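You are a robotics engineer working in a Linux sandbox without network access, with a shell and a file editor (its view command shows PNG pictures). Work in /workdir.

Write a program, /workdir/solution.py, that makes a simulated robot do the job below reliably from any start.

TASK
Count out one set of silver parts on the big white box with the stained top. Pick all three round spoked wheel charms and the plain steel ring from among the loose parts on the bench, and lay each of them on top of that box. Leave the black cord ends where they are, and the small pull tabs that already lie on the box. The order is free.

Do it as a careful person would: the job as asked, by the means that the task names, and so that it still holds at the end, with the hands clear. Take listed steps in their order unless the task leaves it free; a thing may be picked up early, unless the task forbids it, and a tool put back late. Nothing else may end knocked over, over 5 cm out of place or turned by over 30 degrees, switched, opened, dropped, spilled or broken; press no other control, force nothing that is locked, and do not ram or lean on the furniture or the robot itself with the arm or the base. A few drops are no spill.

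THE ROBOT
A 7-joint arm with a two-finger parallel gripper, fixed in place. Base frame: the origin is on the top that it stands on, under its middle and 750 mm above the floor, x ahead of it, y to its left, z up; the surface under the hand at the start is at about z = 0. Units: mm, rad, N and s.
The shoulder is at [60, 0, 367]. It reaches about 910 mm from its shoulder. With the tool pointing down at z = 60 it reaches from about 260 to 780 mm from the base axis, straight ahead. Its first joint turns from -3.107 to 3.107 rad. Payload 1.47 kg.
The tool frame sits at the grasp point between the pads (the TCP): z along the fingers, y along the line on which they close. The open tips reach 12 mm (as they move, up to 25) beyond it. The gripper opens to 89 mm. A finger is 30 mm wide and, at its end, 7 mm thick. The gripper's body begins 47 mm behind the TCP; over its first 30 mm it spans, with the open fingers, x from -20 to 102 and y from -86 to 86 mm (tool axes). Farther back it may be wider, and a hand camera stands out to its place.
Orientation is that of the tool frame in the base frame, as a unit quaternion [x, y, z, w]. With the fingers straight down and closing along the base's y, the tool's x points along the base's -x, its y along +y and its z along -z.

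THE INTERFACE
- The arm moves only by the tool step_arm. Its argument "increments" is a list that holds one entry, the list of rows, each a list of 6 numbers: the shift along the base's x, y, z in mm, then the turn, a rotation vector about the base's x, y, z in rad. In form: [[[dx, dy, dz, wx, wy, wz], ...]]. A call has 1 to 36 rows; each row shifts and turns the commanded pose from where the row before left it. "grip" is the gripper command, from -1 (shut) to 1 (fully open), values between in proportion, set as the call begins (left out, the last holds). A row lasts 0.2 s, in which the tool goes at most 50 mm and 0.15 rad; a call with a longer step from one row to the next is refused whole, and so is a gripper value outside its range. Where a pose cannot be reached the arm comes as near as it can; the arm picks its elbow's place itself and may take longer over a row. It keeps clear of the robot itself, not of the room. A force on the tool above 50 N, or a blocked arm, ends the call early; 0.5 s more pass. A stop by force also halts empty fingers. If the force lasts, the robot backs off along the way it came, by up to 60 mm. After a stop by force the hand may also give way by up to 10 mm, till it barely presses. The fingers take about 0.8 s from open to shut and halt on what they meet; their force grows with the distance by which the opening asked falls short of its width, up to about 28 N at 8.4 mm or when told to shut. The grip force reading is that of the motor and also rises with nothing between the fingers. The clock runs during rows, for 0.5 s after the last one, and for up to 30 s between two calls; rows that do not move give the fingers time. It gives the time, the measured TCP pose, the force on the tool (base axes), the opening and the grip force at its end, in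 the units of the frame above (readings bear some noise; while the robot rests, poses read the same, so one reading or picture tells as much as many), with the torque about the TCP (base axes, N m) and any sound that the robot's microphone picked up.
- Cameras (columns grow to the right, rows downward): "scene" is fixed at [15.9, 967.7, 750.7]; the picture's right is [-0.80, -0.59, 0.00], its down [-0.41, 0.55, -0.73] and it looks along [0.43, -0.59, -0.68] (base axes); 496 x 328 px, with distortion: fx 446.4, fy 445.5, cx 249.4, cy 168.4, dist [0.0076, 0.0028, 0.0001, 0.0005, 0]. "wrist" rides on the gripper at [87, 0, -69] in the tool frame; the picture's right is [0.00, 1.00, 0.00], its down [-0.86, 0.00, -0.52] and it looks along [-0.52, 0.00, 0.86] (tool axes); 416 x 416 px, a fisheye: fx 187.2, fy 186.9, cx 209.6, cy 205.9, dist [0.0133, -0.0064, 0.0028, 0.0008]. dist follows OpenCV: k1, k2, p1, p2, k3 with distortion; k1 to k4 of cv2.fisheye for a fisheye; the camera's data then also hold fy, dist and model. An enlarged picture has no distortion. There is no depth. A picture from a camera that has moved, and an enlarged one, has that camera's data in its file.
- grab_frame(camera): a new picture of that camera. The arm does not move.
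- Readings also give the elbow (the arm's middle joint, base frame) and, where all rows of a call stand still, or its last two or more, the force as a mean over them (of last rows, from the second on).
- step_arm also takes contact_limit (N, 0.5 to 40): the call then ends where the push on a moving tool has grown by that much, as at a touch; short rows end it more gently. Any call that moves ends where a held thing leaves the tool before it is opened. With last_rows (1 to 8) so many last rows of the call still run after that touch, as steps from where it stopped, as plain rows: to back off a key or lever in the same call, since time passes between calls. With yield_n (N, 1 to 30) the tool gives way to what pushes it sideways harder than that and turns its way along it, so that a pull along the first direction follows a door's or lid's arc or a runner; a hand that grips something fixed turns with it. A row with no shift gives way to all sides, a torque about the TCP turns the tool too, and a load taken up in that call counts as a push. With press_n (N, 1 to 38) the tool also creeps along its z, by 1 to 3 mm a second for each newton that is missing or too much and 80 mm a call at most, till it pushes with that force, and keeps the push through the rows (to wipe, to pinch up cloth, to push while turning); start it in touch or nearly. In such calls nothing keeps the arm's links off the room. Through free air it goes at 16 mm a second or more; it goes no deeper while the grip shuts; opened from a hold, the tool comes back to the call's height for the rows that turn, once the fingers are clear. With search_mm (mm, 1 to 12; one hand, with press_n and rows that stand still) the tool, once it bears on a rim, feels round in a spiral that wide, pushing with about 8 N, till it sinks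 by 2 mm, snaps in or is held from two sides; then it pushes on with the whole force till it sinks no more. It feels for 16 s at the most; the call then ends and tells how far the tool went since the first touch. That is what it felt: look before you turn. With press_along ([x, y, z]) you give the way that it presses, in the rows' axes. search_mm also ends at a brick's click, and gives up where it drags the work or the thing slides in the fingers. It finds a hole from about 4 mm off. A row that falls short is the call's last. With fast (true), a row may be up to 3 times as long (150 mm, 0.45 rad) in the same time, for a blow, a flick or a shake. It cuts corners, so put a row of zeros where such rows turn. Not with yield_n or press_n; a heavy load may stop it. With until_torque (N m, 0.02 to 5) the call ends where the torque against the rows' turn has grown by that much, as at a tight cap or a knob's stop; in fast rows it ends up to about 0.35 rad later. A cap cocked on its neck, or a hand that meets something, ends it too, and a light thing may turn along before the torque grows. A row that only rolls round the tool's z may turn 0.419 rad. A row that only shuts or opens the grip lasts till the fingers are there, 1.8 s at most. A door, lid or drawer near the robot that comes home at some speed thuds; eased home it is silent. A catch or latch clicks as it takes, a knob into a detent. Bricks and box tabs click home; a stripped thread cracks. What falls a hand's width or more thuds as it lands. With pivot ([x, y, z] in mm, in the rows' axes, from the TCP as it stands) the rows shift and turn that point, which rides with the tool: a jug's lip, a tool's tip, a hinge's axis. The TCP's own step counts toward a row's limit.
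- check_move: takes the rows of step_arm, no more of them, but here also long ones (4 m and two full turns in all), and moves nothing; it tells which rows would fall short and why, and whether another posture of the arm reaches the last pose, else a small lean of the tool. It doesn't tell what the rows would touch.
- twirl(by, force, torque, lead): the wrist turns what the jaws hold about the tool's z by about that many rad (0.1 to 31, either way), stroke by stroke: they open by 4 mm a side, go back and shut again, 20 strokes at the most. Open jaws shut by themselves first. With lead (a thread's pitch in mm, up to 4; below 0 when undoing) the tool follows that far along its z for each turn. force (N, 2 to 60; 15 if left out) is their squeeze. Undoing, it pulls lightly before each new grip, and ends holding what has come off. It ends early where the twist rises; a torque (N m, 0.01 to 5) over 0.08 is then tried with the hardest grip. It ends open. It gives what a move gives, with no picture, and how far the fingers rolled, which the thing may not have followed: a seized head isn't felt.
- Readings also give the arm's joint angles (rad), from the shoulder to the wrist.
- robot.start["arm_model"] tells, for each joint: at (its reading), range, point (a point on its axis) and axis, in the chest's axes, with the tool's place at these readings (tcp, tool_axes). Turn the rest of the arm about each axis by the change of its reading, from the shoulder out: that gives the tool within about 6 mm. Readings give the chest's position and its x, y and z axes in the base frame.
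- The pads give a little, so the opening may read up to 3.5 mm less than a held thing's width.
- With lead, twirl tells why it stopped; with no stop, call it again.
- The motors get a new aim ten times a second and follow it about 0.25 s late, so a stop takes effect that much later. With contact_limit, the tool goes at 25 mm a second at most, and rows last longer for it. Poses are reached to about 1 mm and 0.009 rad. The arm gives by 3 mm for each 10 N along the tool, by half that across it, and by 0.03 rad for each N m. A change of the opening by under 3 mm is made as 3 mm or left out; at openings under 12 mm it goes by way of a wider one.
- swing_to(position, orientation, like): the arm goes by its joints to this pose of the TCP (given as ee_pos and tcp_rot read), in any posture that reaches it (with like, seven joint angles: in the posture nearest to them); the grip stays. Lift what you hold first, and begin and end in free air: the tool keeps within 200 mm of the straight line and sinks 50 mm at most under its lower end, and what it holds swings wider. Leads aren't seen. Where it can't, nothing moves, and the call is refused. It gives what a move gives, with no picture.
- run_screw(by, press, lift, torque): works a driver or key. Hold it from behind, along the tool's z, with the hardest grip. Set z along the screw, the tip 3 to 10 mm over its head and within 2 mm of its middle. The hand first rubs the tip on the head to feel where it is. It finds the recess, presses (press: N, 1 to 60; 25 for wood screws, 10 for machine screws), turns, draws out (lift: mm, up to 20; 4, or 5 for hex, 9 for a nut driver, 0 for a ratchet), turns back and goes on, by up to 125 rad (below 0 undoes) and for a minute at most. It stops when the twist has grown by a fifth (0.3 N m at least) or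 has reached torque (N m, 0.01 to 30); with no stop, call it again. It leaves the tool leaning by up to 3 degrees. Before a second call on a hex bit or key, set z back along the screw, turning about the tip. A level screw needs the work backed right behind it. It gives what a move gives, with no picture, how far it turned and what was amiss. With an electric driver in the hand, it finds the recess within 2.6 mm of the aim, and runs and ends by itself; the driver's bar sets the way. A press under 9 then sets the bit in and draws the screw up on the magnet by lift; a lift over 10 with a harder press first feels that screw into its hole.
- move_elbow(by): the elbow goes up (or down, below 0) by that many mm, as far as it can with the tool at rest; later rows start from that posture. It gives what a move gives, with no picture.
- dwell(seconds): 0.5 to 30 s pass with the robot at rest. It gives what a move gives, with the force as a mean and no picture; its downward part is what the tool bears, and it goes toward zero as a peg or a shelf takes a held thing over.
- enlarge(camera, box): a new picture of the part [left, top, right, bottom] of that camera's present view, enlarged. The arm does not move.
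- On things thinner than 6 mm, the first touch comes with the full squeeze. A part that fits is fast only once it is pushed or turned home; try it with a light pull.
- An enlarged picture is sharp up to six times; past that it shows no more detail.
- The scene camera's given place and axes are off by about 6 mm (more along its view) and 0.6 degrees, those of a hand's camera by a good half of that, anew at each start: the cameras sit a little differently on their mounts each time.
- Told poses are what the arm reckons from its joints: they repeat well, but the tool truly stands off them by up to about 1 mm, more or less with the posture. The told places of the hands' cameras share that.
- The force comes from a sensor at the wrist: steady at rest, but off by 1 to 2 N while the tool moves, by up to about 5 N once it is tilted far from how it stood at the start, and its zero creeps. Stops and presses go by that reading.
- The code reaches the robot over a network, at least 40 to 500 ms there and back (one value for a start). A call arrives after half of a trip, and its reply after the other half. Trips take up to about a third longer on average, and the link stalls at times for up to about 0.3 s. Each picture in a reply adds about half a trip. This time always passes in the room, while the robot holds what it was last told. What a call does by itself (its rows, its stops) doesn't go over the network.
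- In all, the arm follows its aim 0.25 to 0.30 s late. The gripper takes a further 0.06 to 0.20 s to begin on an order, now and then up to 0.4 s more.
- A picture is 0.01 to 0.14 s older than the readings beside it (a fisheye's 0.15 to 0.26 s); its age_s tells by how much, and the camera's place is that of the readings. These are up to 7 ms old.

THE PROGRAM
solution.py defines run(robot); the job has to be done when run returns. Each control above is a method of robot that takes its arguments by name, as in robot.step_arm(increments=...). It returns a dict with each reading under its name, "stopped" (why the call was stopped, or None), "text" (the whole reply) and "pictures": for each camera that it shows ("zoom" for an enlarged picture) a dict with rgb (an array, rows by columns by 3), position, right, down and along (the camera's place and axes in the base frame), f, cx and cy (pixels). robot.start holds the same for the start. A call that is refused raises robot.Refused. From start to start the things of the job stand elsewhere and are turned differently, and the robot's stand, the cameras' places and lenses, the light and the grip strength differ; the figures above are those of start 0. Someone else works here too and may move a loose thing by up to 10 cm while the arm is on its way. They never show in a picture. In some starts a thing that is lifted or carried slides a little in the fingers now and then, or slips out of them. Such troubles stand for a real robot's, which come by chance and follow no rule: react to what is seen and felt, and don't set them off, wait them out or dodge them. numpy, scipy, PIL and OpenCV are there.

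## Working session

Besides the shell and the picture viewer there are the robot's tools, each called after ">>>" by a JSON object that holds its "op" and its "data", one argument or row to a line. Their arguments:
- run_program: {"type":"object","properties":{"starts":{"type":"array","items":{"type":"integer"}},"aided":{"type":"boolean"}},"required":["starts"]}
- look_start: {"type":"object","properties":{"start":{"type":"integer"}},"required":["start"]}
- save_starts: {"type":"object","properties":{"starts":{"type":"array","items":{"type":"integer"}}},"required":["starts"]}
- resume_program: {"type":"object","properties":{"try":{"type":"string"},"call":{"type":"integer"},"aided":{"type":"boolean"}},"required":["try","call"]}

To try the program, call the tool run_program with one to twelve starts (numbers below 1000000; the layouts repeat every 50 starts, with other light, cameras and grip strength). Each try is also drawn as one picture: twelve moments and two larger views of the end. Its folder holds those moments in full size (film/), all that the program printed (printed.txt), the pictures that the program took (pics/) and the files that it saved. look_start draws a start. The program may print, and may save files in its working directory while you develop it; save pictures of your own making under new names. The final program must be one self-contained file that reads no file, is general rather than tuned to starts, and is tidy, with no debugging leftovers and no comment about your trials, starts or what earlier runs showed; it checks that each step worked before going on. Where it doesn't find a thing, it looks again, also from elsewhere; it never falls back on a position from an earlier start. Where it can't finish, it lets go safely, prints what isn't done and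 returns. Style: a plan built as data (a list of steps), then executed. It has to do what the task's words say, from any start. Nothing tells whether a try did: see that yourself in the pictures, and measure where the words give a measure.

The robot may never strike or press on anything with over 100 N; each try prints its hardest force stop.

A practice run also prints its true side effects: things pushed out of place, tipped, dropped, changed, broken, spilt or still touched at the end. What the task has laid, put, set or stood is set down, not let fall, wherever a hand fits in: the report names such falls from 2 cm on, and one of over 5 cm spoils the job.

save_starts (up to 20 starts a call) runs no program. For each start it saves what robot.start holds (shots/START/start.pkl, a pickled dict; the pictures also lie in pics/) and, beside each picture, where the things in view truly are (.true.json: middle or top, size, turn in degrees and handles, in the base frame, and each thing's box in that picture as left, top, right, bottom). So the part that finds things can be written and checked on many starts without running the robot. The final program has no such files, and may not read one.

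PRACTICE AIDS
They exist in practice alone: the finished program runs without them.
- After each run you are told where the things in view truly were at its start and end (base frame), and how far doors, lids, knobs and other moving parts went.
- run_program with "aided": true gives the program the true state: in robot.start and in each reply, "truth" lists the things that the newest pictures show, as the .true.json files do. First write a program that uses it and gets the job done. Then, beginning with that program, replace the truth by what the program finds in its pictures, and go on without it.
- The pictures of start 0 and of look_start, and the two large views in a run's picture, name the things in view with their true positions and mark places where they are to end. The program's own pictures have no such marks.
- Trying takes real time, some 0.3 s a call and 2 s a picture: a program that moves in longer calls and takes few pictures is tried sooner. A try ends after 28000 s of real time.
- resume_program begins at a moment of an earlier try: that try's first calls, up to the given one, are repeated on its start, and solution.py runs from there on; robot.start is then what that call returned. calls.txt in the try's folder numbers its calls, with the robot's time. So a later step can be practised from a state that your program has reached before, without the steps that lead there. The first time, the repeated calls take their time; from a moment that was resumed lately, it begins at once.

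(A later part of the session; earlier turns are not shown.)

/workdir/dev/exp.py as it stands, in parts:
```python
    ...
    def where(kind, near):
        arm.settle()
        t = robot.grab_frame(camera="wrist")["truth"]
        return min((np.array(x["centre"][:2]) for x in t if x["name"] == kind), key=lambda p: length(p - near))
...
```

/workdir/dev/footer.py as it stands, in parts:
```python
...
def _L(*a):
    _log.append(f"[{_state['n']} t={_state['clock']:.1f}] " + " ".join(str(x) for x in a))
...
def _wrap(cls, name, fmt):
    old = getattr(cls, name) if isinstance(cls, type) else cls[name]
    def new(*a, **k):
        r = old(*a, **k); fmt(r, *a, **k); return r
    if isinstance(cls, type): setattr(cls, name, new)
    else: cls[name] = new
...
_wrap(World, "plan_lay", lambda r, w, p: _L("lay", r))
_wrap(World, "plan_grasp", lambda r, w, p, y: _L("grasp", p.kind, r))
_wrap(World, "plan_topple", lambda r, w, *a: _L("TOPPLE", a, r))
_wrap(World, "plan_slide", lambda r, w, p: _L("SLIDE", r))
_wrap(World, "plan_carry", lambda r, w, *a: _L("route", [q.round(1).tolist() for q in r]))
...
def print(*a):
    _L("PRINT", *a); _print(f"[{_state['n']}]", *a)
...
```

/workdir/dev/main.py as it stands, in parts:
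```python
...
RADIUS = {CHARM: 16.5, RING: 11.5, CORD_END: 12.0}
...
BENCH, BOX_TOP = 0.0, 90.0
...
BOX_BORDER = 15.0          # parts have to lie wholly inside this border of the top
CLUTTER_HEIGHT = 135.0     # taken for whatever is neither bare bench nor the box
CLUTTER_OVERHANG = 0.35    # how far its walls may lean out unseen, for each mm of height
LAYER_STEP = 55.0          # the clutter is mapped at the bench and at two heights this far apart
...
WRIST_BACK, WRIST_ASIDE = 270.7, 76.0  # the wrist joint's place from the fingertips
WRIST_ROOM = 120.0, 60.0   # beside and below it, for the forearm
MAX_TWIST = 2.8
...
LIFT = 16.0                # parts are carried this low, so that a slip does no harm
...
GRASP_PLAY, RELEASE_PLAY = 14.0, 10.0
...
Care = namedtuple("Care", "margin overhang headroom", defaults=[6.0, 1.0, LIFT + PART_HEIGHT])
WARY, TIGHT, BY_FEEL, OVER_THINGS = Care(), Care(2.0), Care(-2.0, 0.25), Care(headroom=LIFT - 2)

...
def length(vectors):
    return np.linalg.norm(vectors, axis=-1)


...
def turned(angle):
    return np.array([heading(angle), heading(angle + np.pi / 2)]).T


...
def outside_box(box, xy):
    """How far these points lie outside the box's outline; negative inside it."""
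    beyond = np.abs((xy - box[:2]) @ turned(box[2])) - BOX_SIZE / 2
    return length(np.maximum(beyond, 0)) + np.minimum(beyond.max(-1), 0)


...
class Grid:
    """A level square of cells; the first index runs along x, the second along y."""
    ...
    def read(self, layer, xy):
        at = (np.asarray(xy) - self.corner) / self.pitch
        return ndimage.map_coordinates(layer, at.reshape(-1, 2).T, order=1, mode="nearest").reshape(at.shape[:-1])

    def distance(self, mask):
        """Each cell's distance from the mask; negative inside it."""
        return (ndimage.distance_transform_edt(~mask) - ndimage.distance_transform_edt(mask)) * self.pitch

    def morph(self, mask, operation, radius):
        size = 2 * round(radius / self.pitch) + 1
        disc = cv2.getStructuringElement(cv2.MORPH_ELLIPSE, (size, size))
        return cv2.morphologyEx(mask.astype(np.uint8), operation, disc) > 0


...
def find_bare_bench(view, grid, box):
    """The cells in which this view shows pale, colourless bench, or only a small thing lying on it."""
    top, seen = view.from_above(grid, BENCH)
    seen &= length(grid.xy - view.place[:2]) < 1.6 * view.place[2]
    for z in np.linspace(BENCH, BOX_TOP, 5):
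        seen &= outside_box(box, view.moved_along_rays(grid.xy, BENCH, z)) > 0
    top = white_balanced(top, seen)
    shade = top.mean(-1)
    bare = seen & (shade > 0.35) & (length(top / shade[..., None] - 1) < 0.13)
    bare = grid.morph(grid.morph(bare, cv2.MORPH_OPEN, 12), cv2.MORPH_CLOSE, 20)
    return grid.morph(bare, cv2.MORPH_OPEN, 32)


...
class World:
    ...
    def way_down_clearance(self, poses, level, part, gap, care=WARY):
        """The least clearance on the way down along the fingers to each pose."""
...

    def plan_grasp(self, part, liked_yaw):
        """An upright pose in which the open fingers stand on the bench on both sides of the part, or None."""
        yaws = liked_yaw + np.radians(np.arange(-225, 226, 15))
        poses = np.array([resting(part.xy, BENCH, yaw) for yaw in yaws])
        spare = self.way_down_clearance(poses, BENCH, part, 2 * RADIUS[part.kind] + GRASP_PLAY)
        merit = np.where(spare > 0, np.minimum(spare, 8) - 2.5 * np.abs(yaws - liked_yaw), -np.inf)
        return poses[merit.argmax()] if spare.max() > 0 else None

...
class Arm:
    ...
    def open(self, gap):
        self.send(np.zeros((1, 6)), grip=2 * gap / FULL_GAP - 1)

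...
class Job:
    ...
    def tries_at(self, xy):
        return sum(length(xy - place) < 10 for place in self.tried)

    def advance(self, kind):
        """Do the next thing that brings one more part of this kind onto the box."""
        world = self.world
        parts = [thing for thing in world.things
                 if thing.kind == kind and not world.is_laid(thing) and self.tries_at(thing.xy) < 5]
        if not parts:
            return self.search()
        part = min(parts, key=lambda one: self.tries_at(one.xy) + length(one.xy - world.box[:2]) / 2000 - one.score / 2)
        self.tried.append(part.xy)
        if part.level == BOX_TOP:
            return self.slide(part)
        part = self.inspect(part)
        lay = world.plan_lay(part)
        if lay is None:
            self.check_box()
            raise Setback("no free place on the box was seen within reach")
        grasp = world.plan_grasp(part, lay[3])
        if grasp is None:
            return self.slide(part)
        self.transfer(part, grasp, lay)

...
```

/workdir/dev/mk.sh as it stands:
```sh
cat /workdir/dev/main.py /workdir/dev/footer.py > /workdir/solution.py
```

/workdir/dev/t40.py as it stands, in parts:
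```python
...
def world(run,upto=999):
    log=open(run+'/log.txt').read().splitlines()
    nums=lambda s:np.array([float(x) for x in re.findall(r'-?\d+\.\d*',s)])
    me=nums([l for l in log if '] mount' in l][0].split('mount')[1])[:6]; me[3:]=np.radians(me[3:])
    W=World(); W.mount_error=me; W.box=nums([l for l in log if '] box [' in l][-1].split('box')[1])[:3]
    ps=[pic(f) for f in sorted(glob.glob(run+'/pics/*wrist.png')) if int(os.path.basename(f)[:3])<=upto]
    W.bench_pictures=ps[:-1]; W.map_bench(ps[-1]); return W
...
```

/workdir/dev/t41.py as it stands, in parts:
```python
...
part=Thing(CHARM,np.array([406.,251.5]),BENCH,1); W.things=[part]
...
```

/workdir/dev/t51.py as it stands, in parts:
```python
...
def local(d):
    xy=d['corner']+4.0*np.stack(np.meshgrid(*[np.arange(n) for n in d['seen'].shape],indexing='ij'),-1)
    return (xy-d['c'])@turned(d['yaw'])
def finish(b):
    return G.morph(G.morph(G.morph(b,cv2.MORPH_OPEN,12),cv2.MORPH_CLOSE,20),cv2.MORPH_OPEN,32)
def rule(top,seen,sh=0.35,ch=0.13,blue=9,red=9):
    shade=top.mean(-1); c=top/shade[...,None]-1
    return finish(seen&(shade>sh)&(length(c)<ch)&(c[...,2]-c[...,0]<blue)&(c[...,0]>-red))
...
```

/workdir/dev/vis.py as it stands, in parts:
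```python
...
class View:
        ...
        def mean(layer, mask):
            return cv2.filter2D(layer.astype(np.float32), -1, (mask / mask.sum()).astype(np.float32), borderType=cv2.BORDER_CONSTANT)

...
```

```bash
cd /workdir/dev && cat > t53.py <<'EOF'
from t51 import *
from collections import defaultdict
from functools import partial
R=defaultdict(list)
for d in D:
    if 'start23' not in d['run'] and 'start34' not in d['run']: R[d['run']].append(d)
def crop_grid(d):
    g=Grid((0,0),8,4.0); g.corner=d['corner']; g.xy=d['corner']+4.0*np.stack(np.meshgrid(*[np.arange(n) for n in d['seen'].shape],indexing='ij'),-1); return g
def layers(ds,masks,g,fb,extra):
    bare=np.any(masks,0); L=[g.distance(g.morph(~bare&(fb>16),cv2.MORPH_OPEN,8))]
    for z in (55,110):
        cl=(L[0]<0.35*z+extra*z/110)&(fb>3); db=cl&(L[0]>0)
        cl[db]=~np.any([g.read(m*1.0,d['place'][:2]+(g.xy[db]-d['place'][:2])*d['place'][2]/(d['place'][2]-z))>0.7 for d,m in zip(ds,masks)],0)
        L.append(g.distance(cl))
    return L
def ev(name,fn,extras):
    res={e:[] for e in extras}
    for run,ds in R.items():
        g=crop_grid(ds[0]); fb=outside_box(ds[0]['box'],g.xy); masks=[fn(d['top'],d['seen']) for d in ds]
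        for k in sorted({min(6,len(ds)),min(12,len(ds)),len(ds)}):
            for e in extras:
                L=layers(ds[max(k-12,0):k],masks[max(k-12,0):k],g,fb,e); row=[]
                for lay,off in zip(L,(150,163,177)):
                    pts=ds[0]['c']+np.array([(a,-off) for a in range(-100,101,20)])@turned(ds[0]['yaw']).T
                    r=g.read(lay,pts); row+=[r.max(),np.median(r)]
                res[e].append(row)
    for e in extras:
        a=np.array(res[e]); print(f'{name:22s} extra {e:2d}',' | '.join(f'z{z} worst-pt p50/p90/p98/max {np.percentile(a[:,2*k],[50,90,98,100]).round()} med {np.median(a[:,2*k+1]):.0f}' for k,z in enumerate((0,55,110))))
if __name__=='__main__':
    ev('now',rule,(0,12,24))
    ev('blue.1',partial(rule,blue=.1),(0,12,24))
    ev('blue.1 sh.42',partial(rule,blue=.1,sh=.42),(0,12,24))
    ev('chroma.1 sh.42',partial(rule,ch=.1,sh=.42),(0,12,24))
    ev('blue.1 sh.46',partial(rule,blue=.1,sh=.46),(0,12))
EOF
time python t53.py
```

```text
now                    extra  0 z0 worst-pt p50/p90/p98/max [12. 20. 25. 31.] med 6 | z55 worst-pt p50/p90/p98/max [10. 16. 21. 27.] med 4 | z110 worst-pt p50/p90/p98/max [13. 19. 22. 22.] med -0
now                    extra 12 z0 worst-pt p50/p90/p98/max [12. 20. 25. 31.] med 6 | z55 worst-pt p50/p90/p98/max [ 9. 15. 17. 21.] med -1 | z110 worst-pt p50/p90/p98/max [12. 19. 22. 22.] med -2
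now                    extra 24 z0 worst-pt p50/p90/p98/max [12. 20. 25. 31.] med 6 | z55 worst-pt p50/p90/p98/max [ 9. 15. 16. 19.] med -2 | z110 worst-pt p50/p90/p98/max [12. 19. 22. 22.] med -2
blue.1                 extra  0 z0 worst-pt p50/p90/p98/max [ 8. 14. 19. 19.] med 2 | z55 worst-pt p50/p90/p98/max [ 7. 13. 15. 16.] med -1 | z110 worst-pt p50/p90/p98/max [10. 17. 21. 22.] med -3
blue.1                 extra 12 z0 worst-pt p50/p90/p98/max [ 8. 14. 19. 19.] med 2 | z55 worst-pt p50/p90/p98/max [ 6. 12. 14. 16.] med -4 | z110 worst-pt p50/p90/p98/max [10. 17. 21. 22.] med -3
blue.1                 extra 24 z0 worst-pt p50/p90/p98/max [ 8. 14. 19. 19.] med 2 | z55 worst-pt p50/p90/p98/max [ 6. 12. 14. 16.] med -5 | z110 worst-pt p50/p90/p98/max [10. 17. 21. 22.] med -3
blue.1 sh.42           extra  0 z0 worst-pt p50/p90/p98/max [ 5. 10. 12. 18.] med -4 | z55 worst-pt p50/p90/p98/max [ 4. 10. 14. 16.] med -6 | z110 worst-pt p50/p90/p98/max [ 8. 16. 19. 21.] med -5
blue.1 sh.42           extra 12 z0 worst-pt p50/p90/p98/max [ 5. 10. 12. 18.] med -4 | z55 worst-pt p50/p90/p98/max [ 4. 10. 14. 16.] med -8 | z110 worst-pt p50/p90/p98/max [ 8. 16. 19. 21.] med -5
blue.1 sh.42           extra 24 z0 worst-pt p50/p90/p98/max [ 5. 10. 12. 18.] med -4 | z55 worst-pt p50/p90/p98/max [ 4. 10. 14. 16.] med -8 | z110 worst-pt p50/p90/p98/max [ 8. 16. 19. 21.] med -5
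chroma.1 sh.42         extra  0 z0 worst-pt p50/p90/p98/max [ 6. 11. 16. 20.] med -3 | z55 worst-pt p50/p90/p98/max [ 5. 11. 15. 17.] med -5 | z110 worst-pt p50/p90/p98/max [ 9. 16. 18. 21.] med -5
chroma.1 sh.42         extra 12 z0 worst-pt p50/p90/p98/max [ 6. 11. 16. 20.] med -3 | z55 worst-pt p50/p90/p98/max [ 5. 11. 15. 17.] med -7 | z110 worst-pt p50/p90/p98/max [ 9. 16. 18. 21.] med -5
chroma.1 sh.42         extra 24 z0 worst-pt p50/p90/p98/max [ 6. 11. 16. 20.] med -3 | z55 worst-pt p50/p90/p98/max [ 5. 11. 15. 17.] med -8 | z110 worst-pt p50/p90/p98/max [ 9. 16. 18. 21.] med -5
blue.1 sh.46           extra  0 z0 worst-pt p50/p90/p98/max [ 4.  9. 12. 18.] med -7 | z55 worst-pt p50/p90/p98/max [ 2.  8. 10. 16.] med -9 | z110 worst-pt p50/p90/p98/max [ 7. 14. 18. 21.] med -6
blue.1 sh.46           extra 12 z0 worst-pt p50/p90/p98/max [ 4.  9. 12. 18.] med -7 | z55 worst-pt p50/p90/p98/max [ 2.  8. 10. 16.] med -10 | z110 worst-pt p50/p90/p98/max [ 7. 14. 18. 21.] med -6
real	0m57.326s
user	0m56.330s
sys	0m0.699s
```

```bash
cd /workdir/dev && cat > t54.py <<'EOF'
from t53 import *
A,B=np.meshgrid(np.arange(-150,151,10.),np.arange(-210,-129,2.),indexing='ij'); uv=np.stack([A,B],-1)
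Z=(30,55,80,110,125,140); acc={z:[] for z in Z}
for run,ds in R.items():
    if any(k in run for k in ('028_','036_','037_')): continue
    g=crop_grid(ds[0]); masks=[rule(d['top'],d['seen'],blue=.09,sh=.42) for d in ds]
    xy=ds[0]['c']+uv@turned(ds[0]['yaw']).T
    for z in Z:
        free=np.any([g.read(m*1.0,d['place'][:2]+(xy-d['place'][:2])*d['place'][2]/(d['place'][2]-z))>0.7 for d,m in zip(ds,masks)],0)
        acc[z].append([-B[0][np.nonzero(r)[0].max()] if r.any() else 250 for r in free])
print('along ',A[:,0].astype(int))
for z in Z: print(z,'p25',np.percentile(acc[z],25,axis=0).astype(int))
EOF
python t54.py
```

```text
along  [-150 -140 -130 -120 -110 -100  -90  -80  -70  -60  -50  -40  -30  -20  -10    0   10   20   30   40   50   60   70   80   90  100  110  120  130  140  150]
30 p25 [140 142 146 150 152 154 154 156 156 158 158 158 160 162 162 162 164 164 164 162 162 160 160 158 158 156 156 154 148 130 130]
55 p25 [144 146 150 154 156 158 160 160 160 162 164 166 166 168 168 168 170 170 168 168 168 168 166 164 164 162 162 158 148 130 130]
80 p25 [138 142 154 158 160 162 162 164 164 168 170 172 172 174 174 174 174 174 174 174 172 172 170 170 168 168 164 160 150 130 130]
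110 p25 [130 136 158 164 166 166 166 168 172 174 176 178 180 180 180 180 180 180 178 178 178 178 176 174 172 170 168 164 142 130 130]
125 p25 [130 132 154 162 166 166 168 170 174 176 178 180 182 184 184 182 182 180 180 180 180 180 178 176 174 172 170 162 144 130 130]
140 p25 [130 140 148 162 168 170 172 174 176 178 180 182 184 186 186 184 184 182 182 182 182 182 180 178 176 174 168 158 144 132 130]
```

```bash
cd /workdir/dev && cat > t55.py <<'EOF'
from t53 import *
al=np.arange(-100,101,20.)
prof={0:np.full(11,150.),55:np.array([158,160,162,166,168,168,170,168,166,164,162])-4,110:np.array([166,168,174,178,180,180,180,178,178,174,170])-3}
def ev(name,fn,extras):
    res={e:[] for e in extras}
    for run,ds in R.items():
        g=crop_grid(ds[0]); fb=outside_box(ds[0]['box'],g.xy); masks=[fn(d['top'],d['seen']) for d in ds]
        for k in sorted({min(6,len(ds)),min(12,len(ds)),len(ds)}):
            for e in extras:
                L=layers(ds[max(k-12,0):k],masks[max(k-12,0):k],g,fb,e); row=[]
                for lay,z in zip(L,prof):
                    r=g.read(lay,ds[0]['c']+np.stack([al,-prof[z]],-1)@turned(ds[0]['yaw']).T); row+=[r.max(),np.median(r)]
                res[e].append(row)
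    for e in extras:
        a=np.array(res[e]); print(f'{name:16s} +{e:2d}',' | '.join(f'z{z} {np.percentile(a[:,2*k],[50,90,98,100]).round()} med {np.median(a[:,2*k+1]):.0f}/{np.percentile(a[:,2*k+1],5):.0f}' for k,z in enumerate(prof)))
ev('now',rule,(0,12,24))
ev('blue.1',partial(rule,blue=.1),(0,12,24))
ev('blue.1 sh.42',partial(rule,blue=.1,sh=.42),(0,12,24))
ev('blue.09 sh.45',partial(rule,blue=.09,sh=.45),(0,12))
ev('chroma.1 sh.42',partial(rule,ch=.1,sh=.42),(0,12))
ev('sh.45',partial(rule,sh=.45),(0,12))
EOF
time python t55.py
```

```text
now              + 0 z0 [12. 20. 25. 31.] med 6/-4 | z55 [ 7. 13. 16. 29.] med -1/-10 | z110 [ 3.  8. 10. 20.] med -5/-16
now              +12 z0 [12. 20. 25. 31.] med 6/-4 | z55 [ 6. 11. 16. 24.] med -4/-16 | z110 [ 3.  8.  9. 10.] med -5/-24
now              +24 z0 [12. 20. 25. 31.] med 6/-4 | z55 [ 5. 11. 16. 22.] med -5/-20 | z110 [ 3.  8.  9. 10.] med -5/-33
blue.1           + 0 z0 [ 8. 14. 19. 19.] med 2/-7 | z55 [ 3.  9. 10. 11.] med -5/-13 | z110 [ 0.  6.  9. 10.] med -6/-18
blue.1           +12 z0 [ 8. 14. 19. 19.] med 2/-7 | z55 [ 2.  7. 10. 11.] med -6/-17 | z110 [ 0.  6.  9. 10.] med -6/-26
blue.1           +24 z0 [ 8. 14. 19. 19.] med 2/-7 | z55 [ 2.  7. 10. 11.] med -7/-21 | z110 [ 0.  6.  9. 10.] med -6/-34
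blue.1 sh.42     + 0 z0 [ 5. 10. 12. 18.] med -4/-13 | z55 [-4.  5.  8. 10.] med -8/-17 | z110 [-3.  5.  9. 10.] med -8/-22
blue.1 sh.42     +12 z0 [ 5. 10. 12. 18.] med -4/-13 | z55 [-4.  5.  8. 10.] med -9/-20 | z110 [-3.  5.  9. 10.] med -8/-31
blue.1 sh.42     +24 z0 [ 5. 10. 12. 18.] med -4/-13 | z55 [-4.  5.  8. 10.] med -9/-24 | z110 [-3.  5.  9. 10.] med -8/-39
blue.09 sh.45    + 0 z0 [ 4.  8. 11. 16.] med -6/-16 | z55 [-6. -0.  5. 10.] med -10/-18 | z110 [-4.  5.  8. 10.] med -10/-24
blue.09 sh.45    +12 z0 [ 4.  8. 11. 16.] med -6/-16 | z55 [-6. -1.  5. 10.] med -11/-22 | z110 [-4.  5.  8. 10.] med -10/-33
chroma.1 sh.42   + 0 z0 [ 6. 11. 16. 20.] med -3/-13 | z55 [-4.  5.  8. 20.] med -7/-17 | z110 [-3.  5.  9.  9.] med -8/-22
chroma.1 sh.42   +12 z0 [ 6. 11. 16. 20.] med -3/-13 | z55 [-4.  5.  8. 20.] med -9/-20 | z110 [-3.  5.  9.  9.] med -8/-31
sh.45            + 0 z0 [ 6. 11. 18. 25.] med -6/-16 | z55 [-5.  5. 15. 22.] med -10/-18 | z110 [-4.  5.  9. 10.] med -10/-24
sh.45            +12 z0 [ 6. 11. 18. 25.] med -6/-16 | z55 [-6.  4. 15. 22.] med -10/-22 | z110 [-4.  5.  9. 10.] med -10/-33
real	1m2.820s
user	1m1.822s
sys	0m1.069s
```

```bash
cd /workdir/dev && cat > t56.py <<'EOF'
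from t53 import *
out=[]
for run,ds in R.items():
    g=crop_grid(ds[0]); fb=outside_box(ds[0]['box'],g.xy)
    for k in (min(4,len(ds)),len(ds)):
        sub=ds[max(k-12,0):k]
        old=np.any([rule(d['top'],d['seen']) for d in sub],0); new=np.any([rule(d['top'],d['seen'],blue=.1,sh=.42) for d in sub],0)
        uv=local(ds[0]); work=(uv[...,1]<-165)|((uv[...,0]>145)&(uv[...,1]<-60))
        co=g.distance(g.morph(~old&(fb>16),cv2.MORPH_OPEN,8)); cn=g.morph(~new&(fb>16),cv2.MORPH_OPEN,8)
        lost=cn&(co>20)&work; out.append((lost.sum()*16,run[8:],k,old,new,lost,sub))
out.sort(key=lambda o:-o[0]); print([(int(o[0]),)+o[1:3] for o in out[:14]], len(out))
ims=[]
for a,run,k,old,new,lost,sub in out[:8]:
    d=max(sub,key=lambda d:(d['seen']&lost).sum()); im=(d['top']*d['seen'][...,None]*200).clip(0,255).astype(np.uint8)[...,::-1]
    im=cv2.resize(im,(400,400)); m=cv2.resize(np.uint8(lost),(400,400),interpolation=0)
    cv2.drawContours(im,cv2.findContours(m,cv2.RETR_LIST,cv2.CHAIN_APPROX_NONE)[0],-1,(0,0,255),1); cv2.putText(im,f'{run} {k}',(2,14),0,.5,(0,255,255)); ims.append(im)
cv2.imwrite('m1.png',np.vstack([np.hstack(ims[:4]),np.hstack(ims[4:])]))
EOF
python t56.py
```

```text
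[(2592, '044_start5', 4), (2288, '024_start52', 4), (1632, '037_start41', 4), (1136, '036_start36', 4), (976, '043_start8', 4), (800, '036_start30', 4), (768, '028_start20', 4), (768, '019_start12', 4), (768, '019_start12', 10), (656, '041_start203', 23), (656, '010_start2', 4), (480, '041_start208', 4), (448, '024_start61', 16), (384, '026_start57', 16)] 156
```

View /workdir/dev/m1.png

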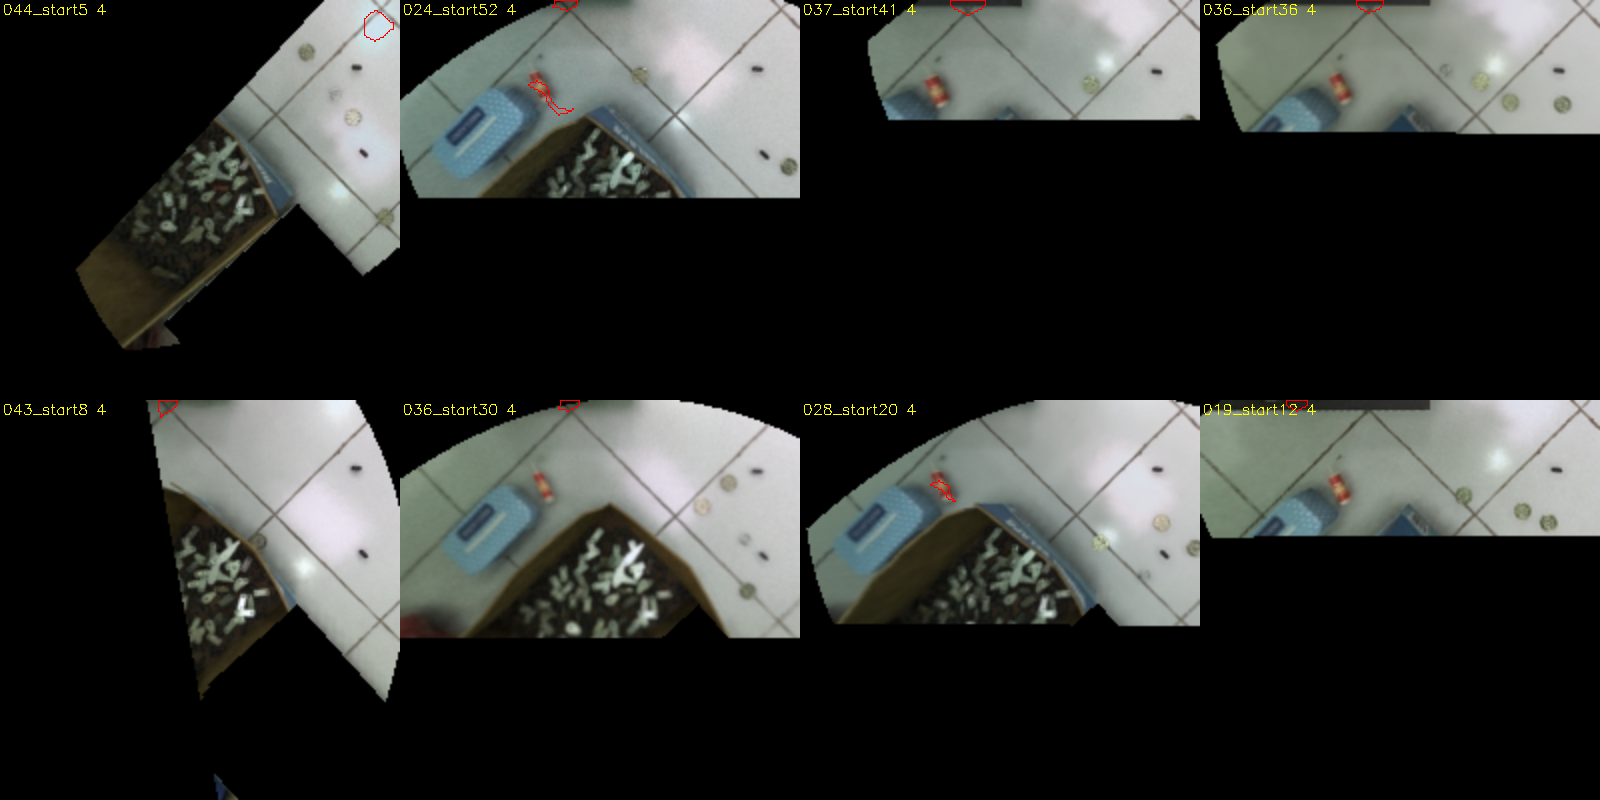

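```bash
cd /workdir/dev && cat > t57.py <<'EOF'
import t52, t53, numpy as np
from t53 import *
src=open('t55.py').read().split("ev('now'")[0]; exec(src)
def rule2(top,seen,k=0.16,sh=0.42):
    shade=top.mean(-1); c=top/shade[...,None]-1
    return finish(seen&(shade>sh)&(length(c)<0.13)&(c[...,2]-c[...,0]<k*shade))
for k,sh in ((.15,.4),(.18,.42),(.2,.42),(.18,.45)):
    ev(f'k{k} sh{sh}',partial(rule2,k=k,sh=sh),(11,)); t52.ev('   ',partial(rule2,k=k,sh=sh))
EOF
python t57.py | sed 's/np.float64//g' | cut -c1-260
```

```text
k0.15 sh0.4      +11 z0 [ 5.  8. 12. 16.] med -4/-14 | z55 [-4.  4.  8. 15.] med -9/-19 | z110 [-2.  5.  9. 10.] med -8/-30
    leak pct50/90/max [ 3.  5.  9. 47.] n>10 8 n>15 1 | loss mean 0.0143 worst [('024_start52', (0.17)), ('012_start15', (0.08)), ('026_start16', (0.06))] | leaks [('036_start34', 47), ('041_start207', 14), ('044_start5', 14), ('028_start21', 14), ('037_start4
k0.18 sh0.42     +11 z0 [ 5.  9. 12. 17.] med -5/-13 | z55 [-4.  4.  8. 15.] med -9/-20 | z110 [-3.  5.  9. 10.] med -8/-31
    leak pct50/90/max [ 4.  6.  9. 47.] n>10 6 n>15 1 | loss mean 0.0139 worst [('024_start52', (0.1)), ('027_start3', (0.06)), ('020_start11', (0.05))] | leaks [('036_start34', 47), ('041_start207', 14), ('037_start43', 13), ('037_start45', 12), ('044_start5'
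k0.2 sh0.42      +11 z0 [ 5. 10. 13. 19.] med -4/-13 | z55 [-4.  5.  8. 20.] med -9/-20 | z110 [-3.  5.  9. 10.] med -8/-31
    leak pct50/90/max [ 4.  7. 11. 47.] n>10 9 n>15 2 | loss mean 0.0125 worst [('024_start52', (0.07)), ('027_start3', (0.06)), ('020_start11', (0.05))] | leaks [('036_start34', 47), ('037_start43', 19), ('041_start207', 14), ('037_start48', 13), ('037_start4
k0.18 sh0.45     +11 z0 [ 4.  8. 12. 17.] med -6/-16 | z55 [-6. -1.  7. 15.] med -11/-22 | z110 [-4.  5.  9. 10.] med -10/-33
    leak pct50/90/max [ 3.  5.  9. 47.] n>10 5 n>15 1 | loss mean 0.0292 worst [('027_start3', (0.11)), ('024_start52', (0.1)), ('020_start11', (0.08))] | leaks [('036_start34', 47), ('041_start207', 14), ('037_start43', 13), ('037_start45', 12), ('037_start47
```

```bash
cd /workdir/dev && cat > t58.py <<'EOF'
from t51 import *
def rule2(top,seen,k=0.17,sh=0.42):
    shade=top.mean(-1); c=top/shade[...,None]-1
    return finish(seen&(shade>sh)&(length(c)<0.13)&(c[...,2]-c[...,0]<k*shade))
out=[]
for d in D:
    if 'start23' in d['run']: continue
    uv=local(d); depth=-(np.abs(uv)-[130,150]).max(-1); b=rule2(d['top'],d['seen'])
    if (b&(depth>12)).any(): out.append((depth[b].max(),d,b,depth))
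out.sort(key=lambda o:-o[0]); print([(round(o[0]),o[1]['f'][8:]) for o in out]); ims=[]
for a,d,b,depth in out[:8]:
    im=(d['top']*d['seen'][...,None]*200).clip(0,255).astype(np.uint8)[...,::-1]; im=cv2.resize(im,(400,400))
    for m,c in ((b,(0,255,0)),(depth>0,(0,0,255))):
        cv2.drawContours(im,cv2.findContours(cv2.resize(np.uint8(m),(400,400),interpolation=0),cv2.RETR_LIST,cv2.CHAIN_APPROX_NONE)[0],-1,c,1)
    cv2.putText(im,d['f'][8:],(2,14),0,.5,(0,255,255)); ims.append(im)
while len(ims)<8: ims.append(ims[0]*0)
cv2.imwrite('m1.png',np.vstack([np.hstack(ims[:4]),np.hstack(ims[4:])]))
EOF
python t58.py
```

```text
[(128, '036_start34/pics/005_wrist.png'), (128, '036_start34/pics/068_wrist.png'), (128, '036_start34/pics/099_wrist.png'), (128, '036_start34/pics/129_wrist.png'), (128, '036_start34/pics/157_wrist.png'), (128, '036_start34/pics/186_wrist.png'), (69, '036_start34/pics/012_wrist.png'), (65, '036_start34/pics/027_wrist.png'), (57, '036_start34/pics/106_wrist.png'), (45, '036_start34/pics/017_wrist.png'), (21, '036_start34/pics/022_wrist.png'), (14, '041_start207/pics/000_wrist.png'), (13, '037_start43/pics/000_wrist.png')]
```

View /workdir/dev/m1.png

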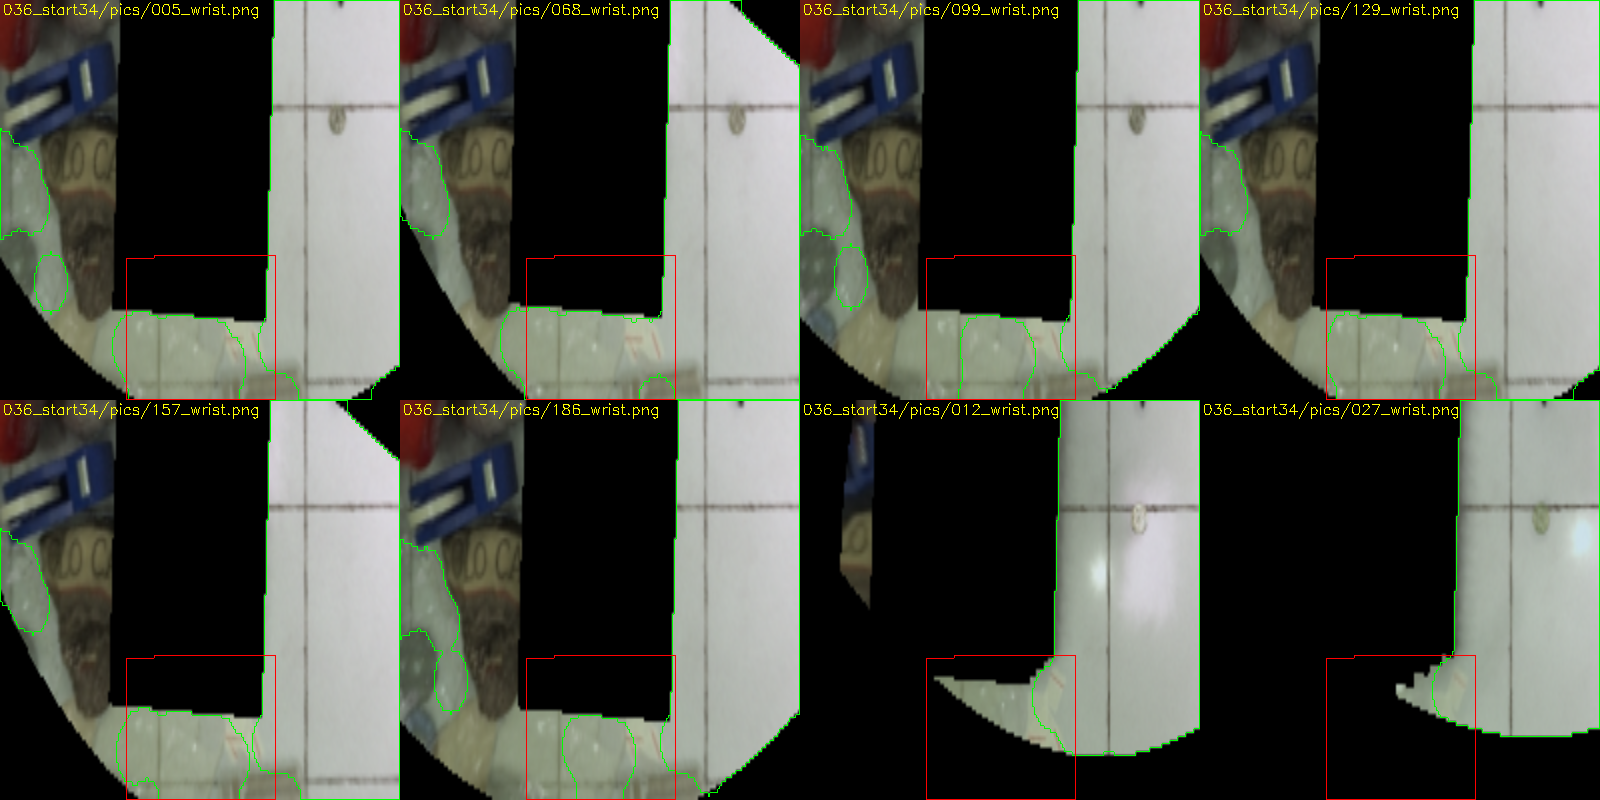

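```bash
cd /workdir && python - <<'EOF'
p='dev/main.py'; s=open(p).read()
def sub(a,b):
    global s
    assert s.count(a)==1,(a,s.count(a)); s=s.replace(a,b)
sub("CLUTTER_HEIGHT = 135.0","CLUTTER_HEIGHT = 145.0")
sub("CLUTTER_OVERHANG = 0.35","CLUTTER_OVERHANG = 0.45")
sub("WRIST_ROOM = 120.0, 60.0 ","WRIST_ROOM = 120.0, 55.0 ")
sub("""    bare = seen & (shade > 0.35) & (length(top / shade[..., None] - 1) < 0.13)
""","""    tint = top / shade[..., None] - 1
    bare = seen & (shade > 0.42) & (length(tint) < 0.13) & (tint[..., 2] - tint[..., 0] < 0.17 * shade)
""")
sub("WARY, TIGHT, BY_FEEL, OVER_THINGS = Care(), Care(2.0), Care(-2.0, 0.25), Care(headroom=LIFT - 2)",
    "ROOMY, WARY, TIGHT, BY_FEEL, OVER_THINGS = Care(20.0), Care(), Care(2.0), Care(-2.0, 0.25), Care(headroom=LIFT - 2)")
sub("def plan_grasp(self, part, liked_yaw):","def plan_grasp(self, part, liked_yaw, care):")
sub("""        spare = self.way_down_clearance(poses, BENCH, part, 2 * RADIUS[part.kind] + GRASP_PLAY)
        merit = np.where(spare > 0, np.minimum(spare, 8) - 2.5""","""        spare = self.way_down_clearance(poses, BENCH, part, 2 * RADIUS[part.kind] + GRASP_PLAY, care)
        merit = np.where(spare > 0, np.minimum(spare, 14) - 2.5""")
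sub("grasp = world.plan_grasp(part, lay[3])","grasp = world.plan_grasp(part, lay[3], ROOMY if self.tries_at(part.xy) > 1 else WARY)")
open(p,'w').write(s)
p='dev/footer.py'; s=open(p).read()
sub('lambda r, w, p, y: _L("grasp", p.kind, r))','lambda r, w, p, y, c: _L("grasp", p.kind, r, c.margin))')
s=s.replace('_wrap(World, "plan_slide"','_wrap(World, "plan_pull", lambda r, w, *a: _L("PULL", a, r))\n_wrap(World, "plan_slide"',1)
open(p,'w').write(s)
EOF
awk 'length>120' dev/main.py; sh dev/mk.sh; python -c "import solution"
```

```text
(no output)
```

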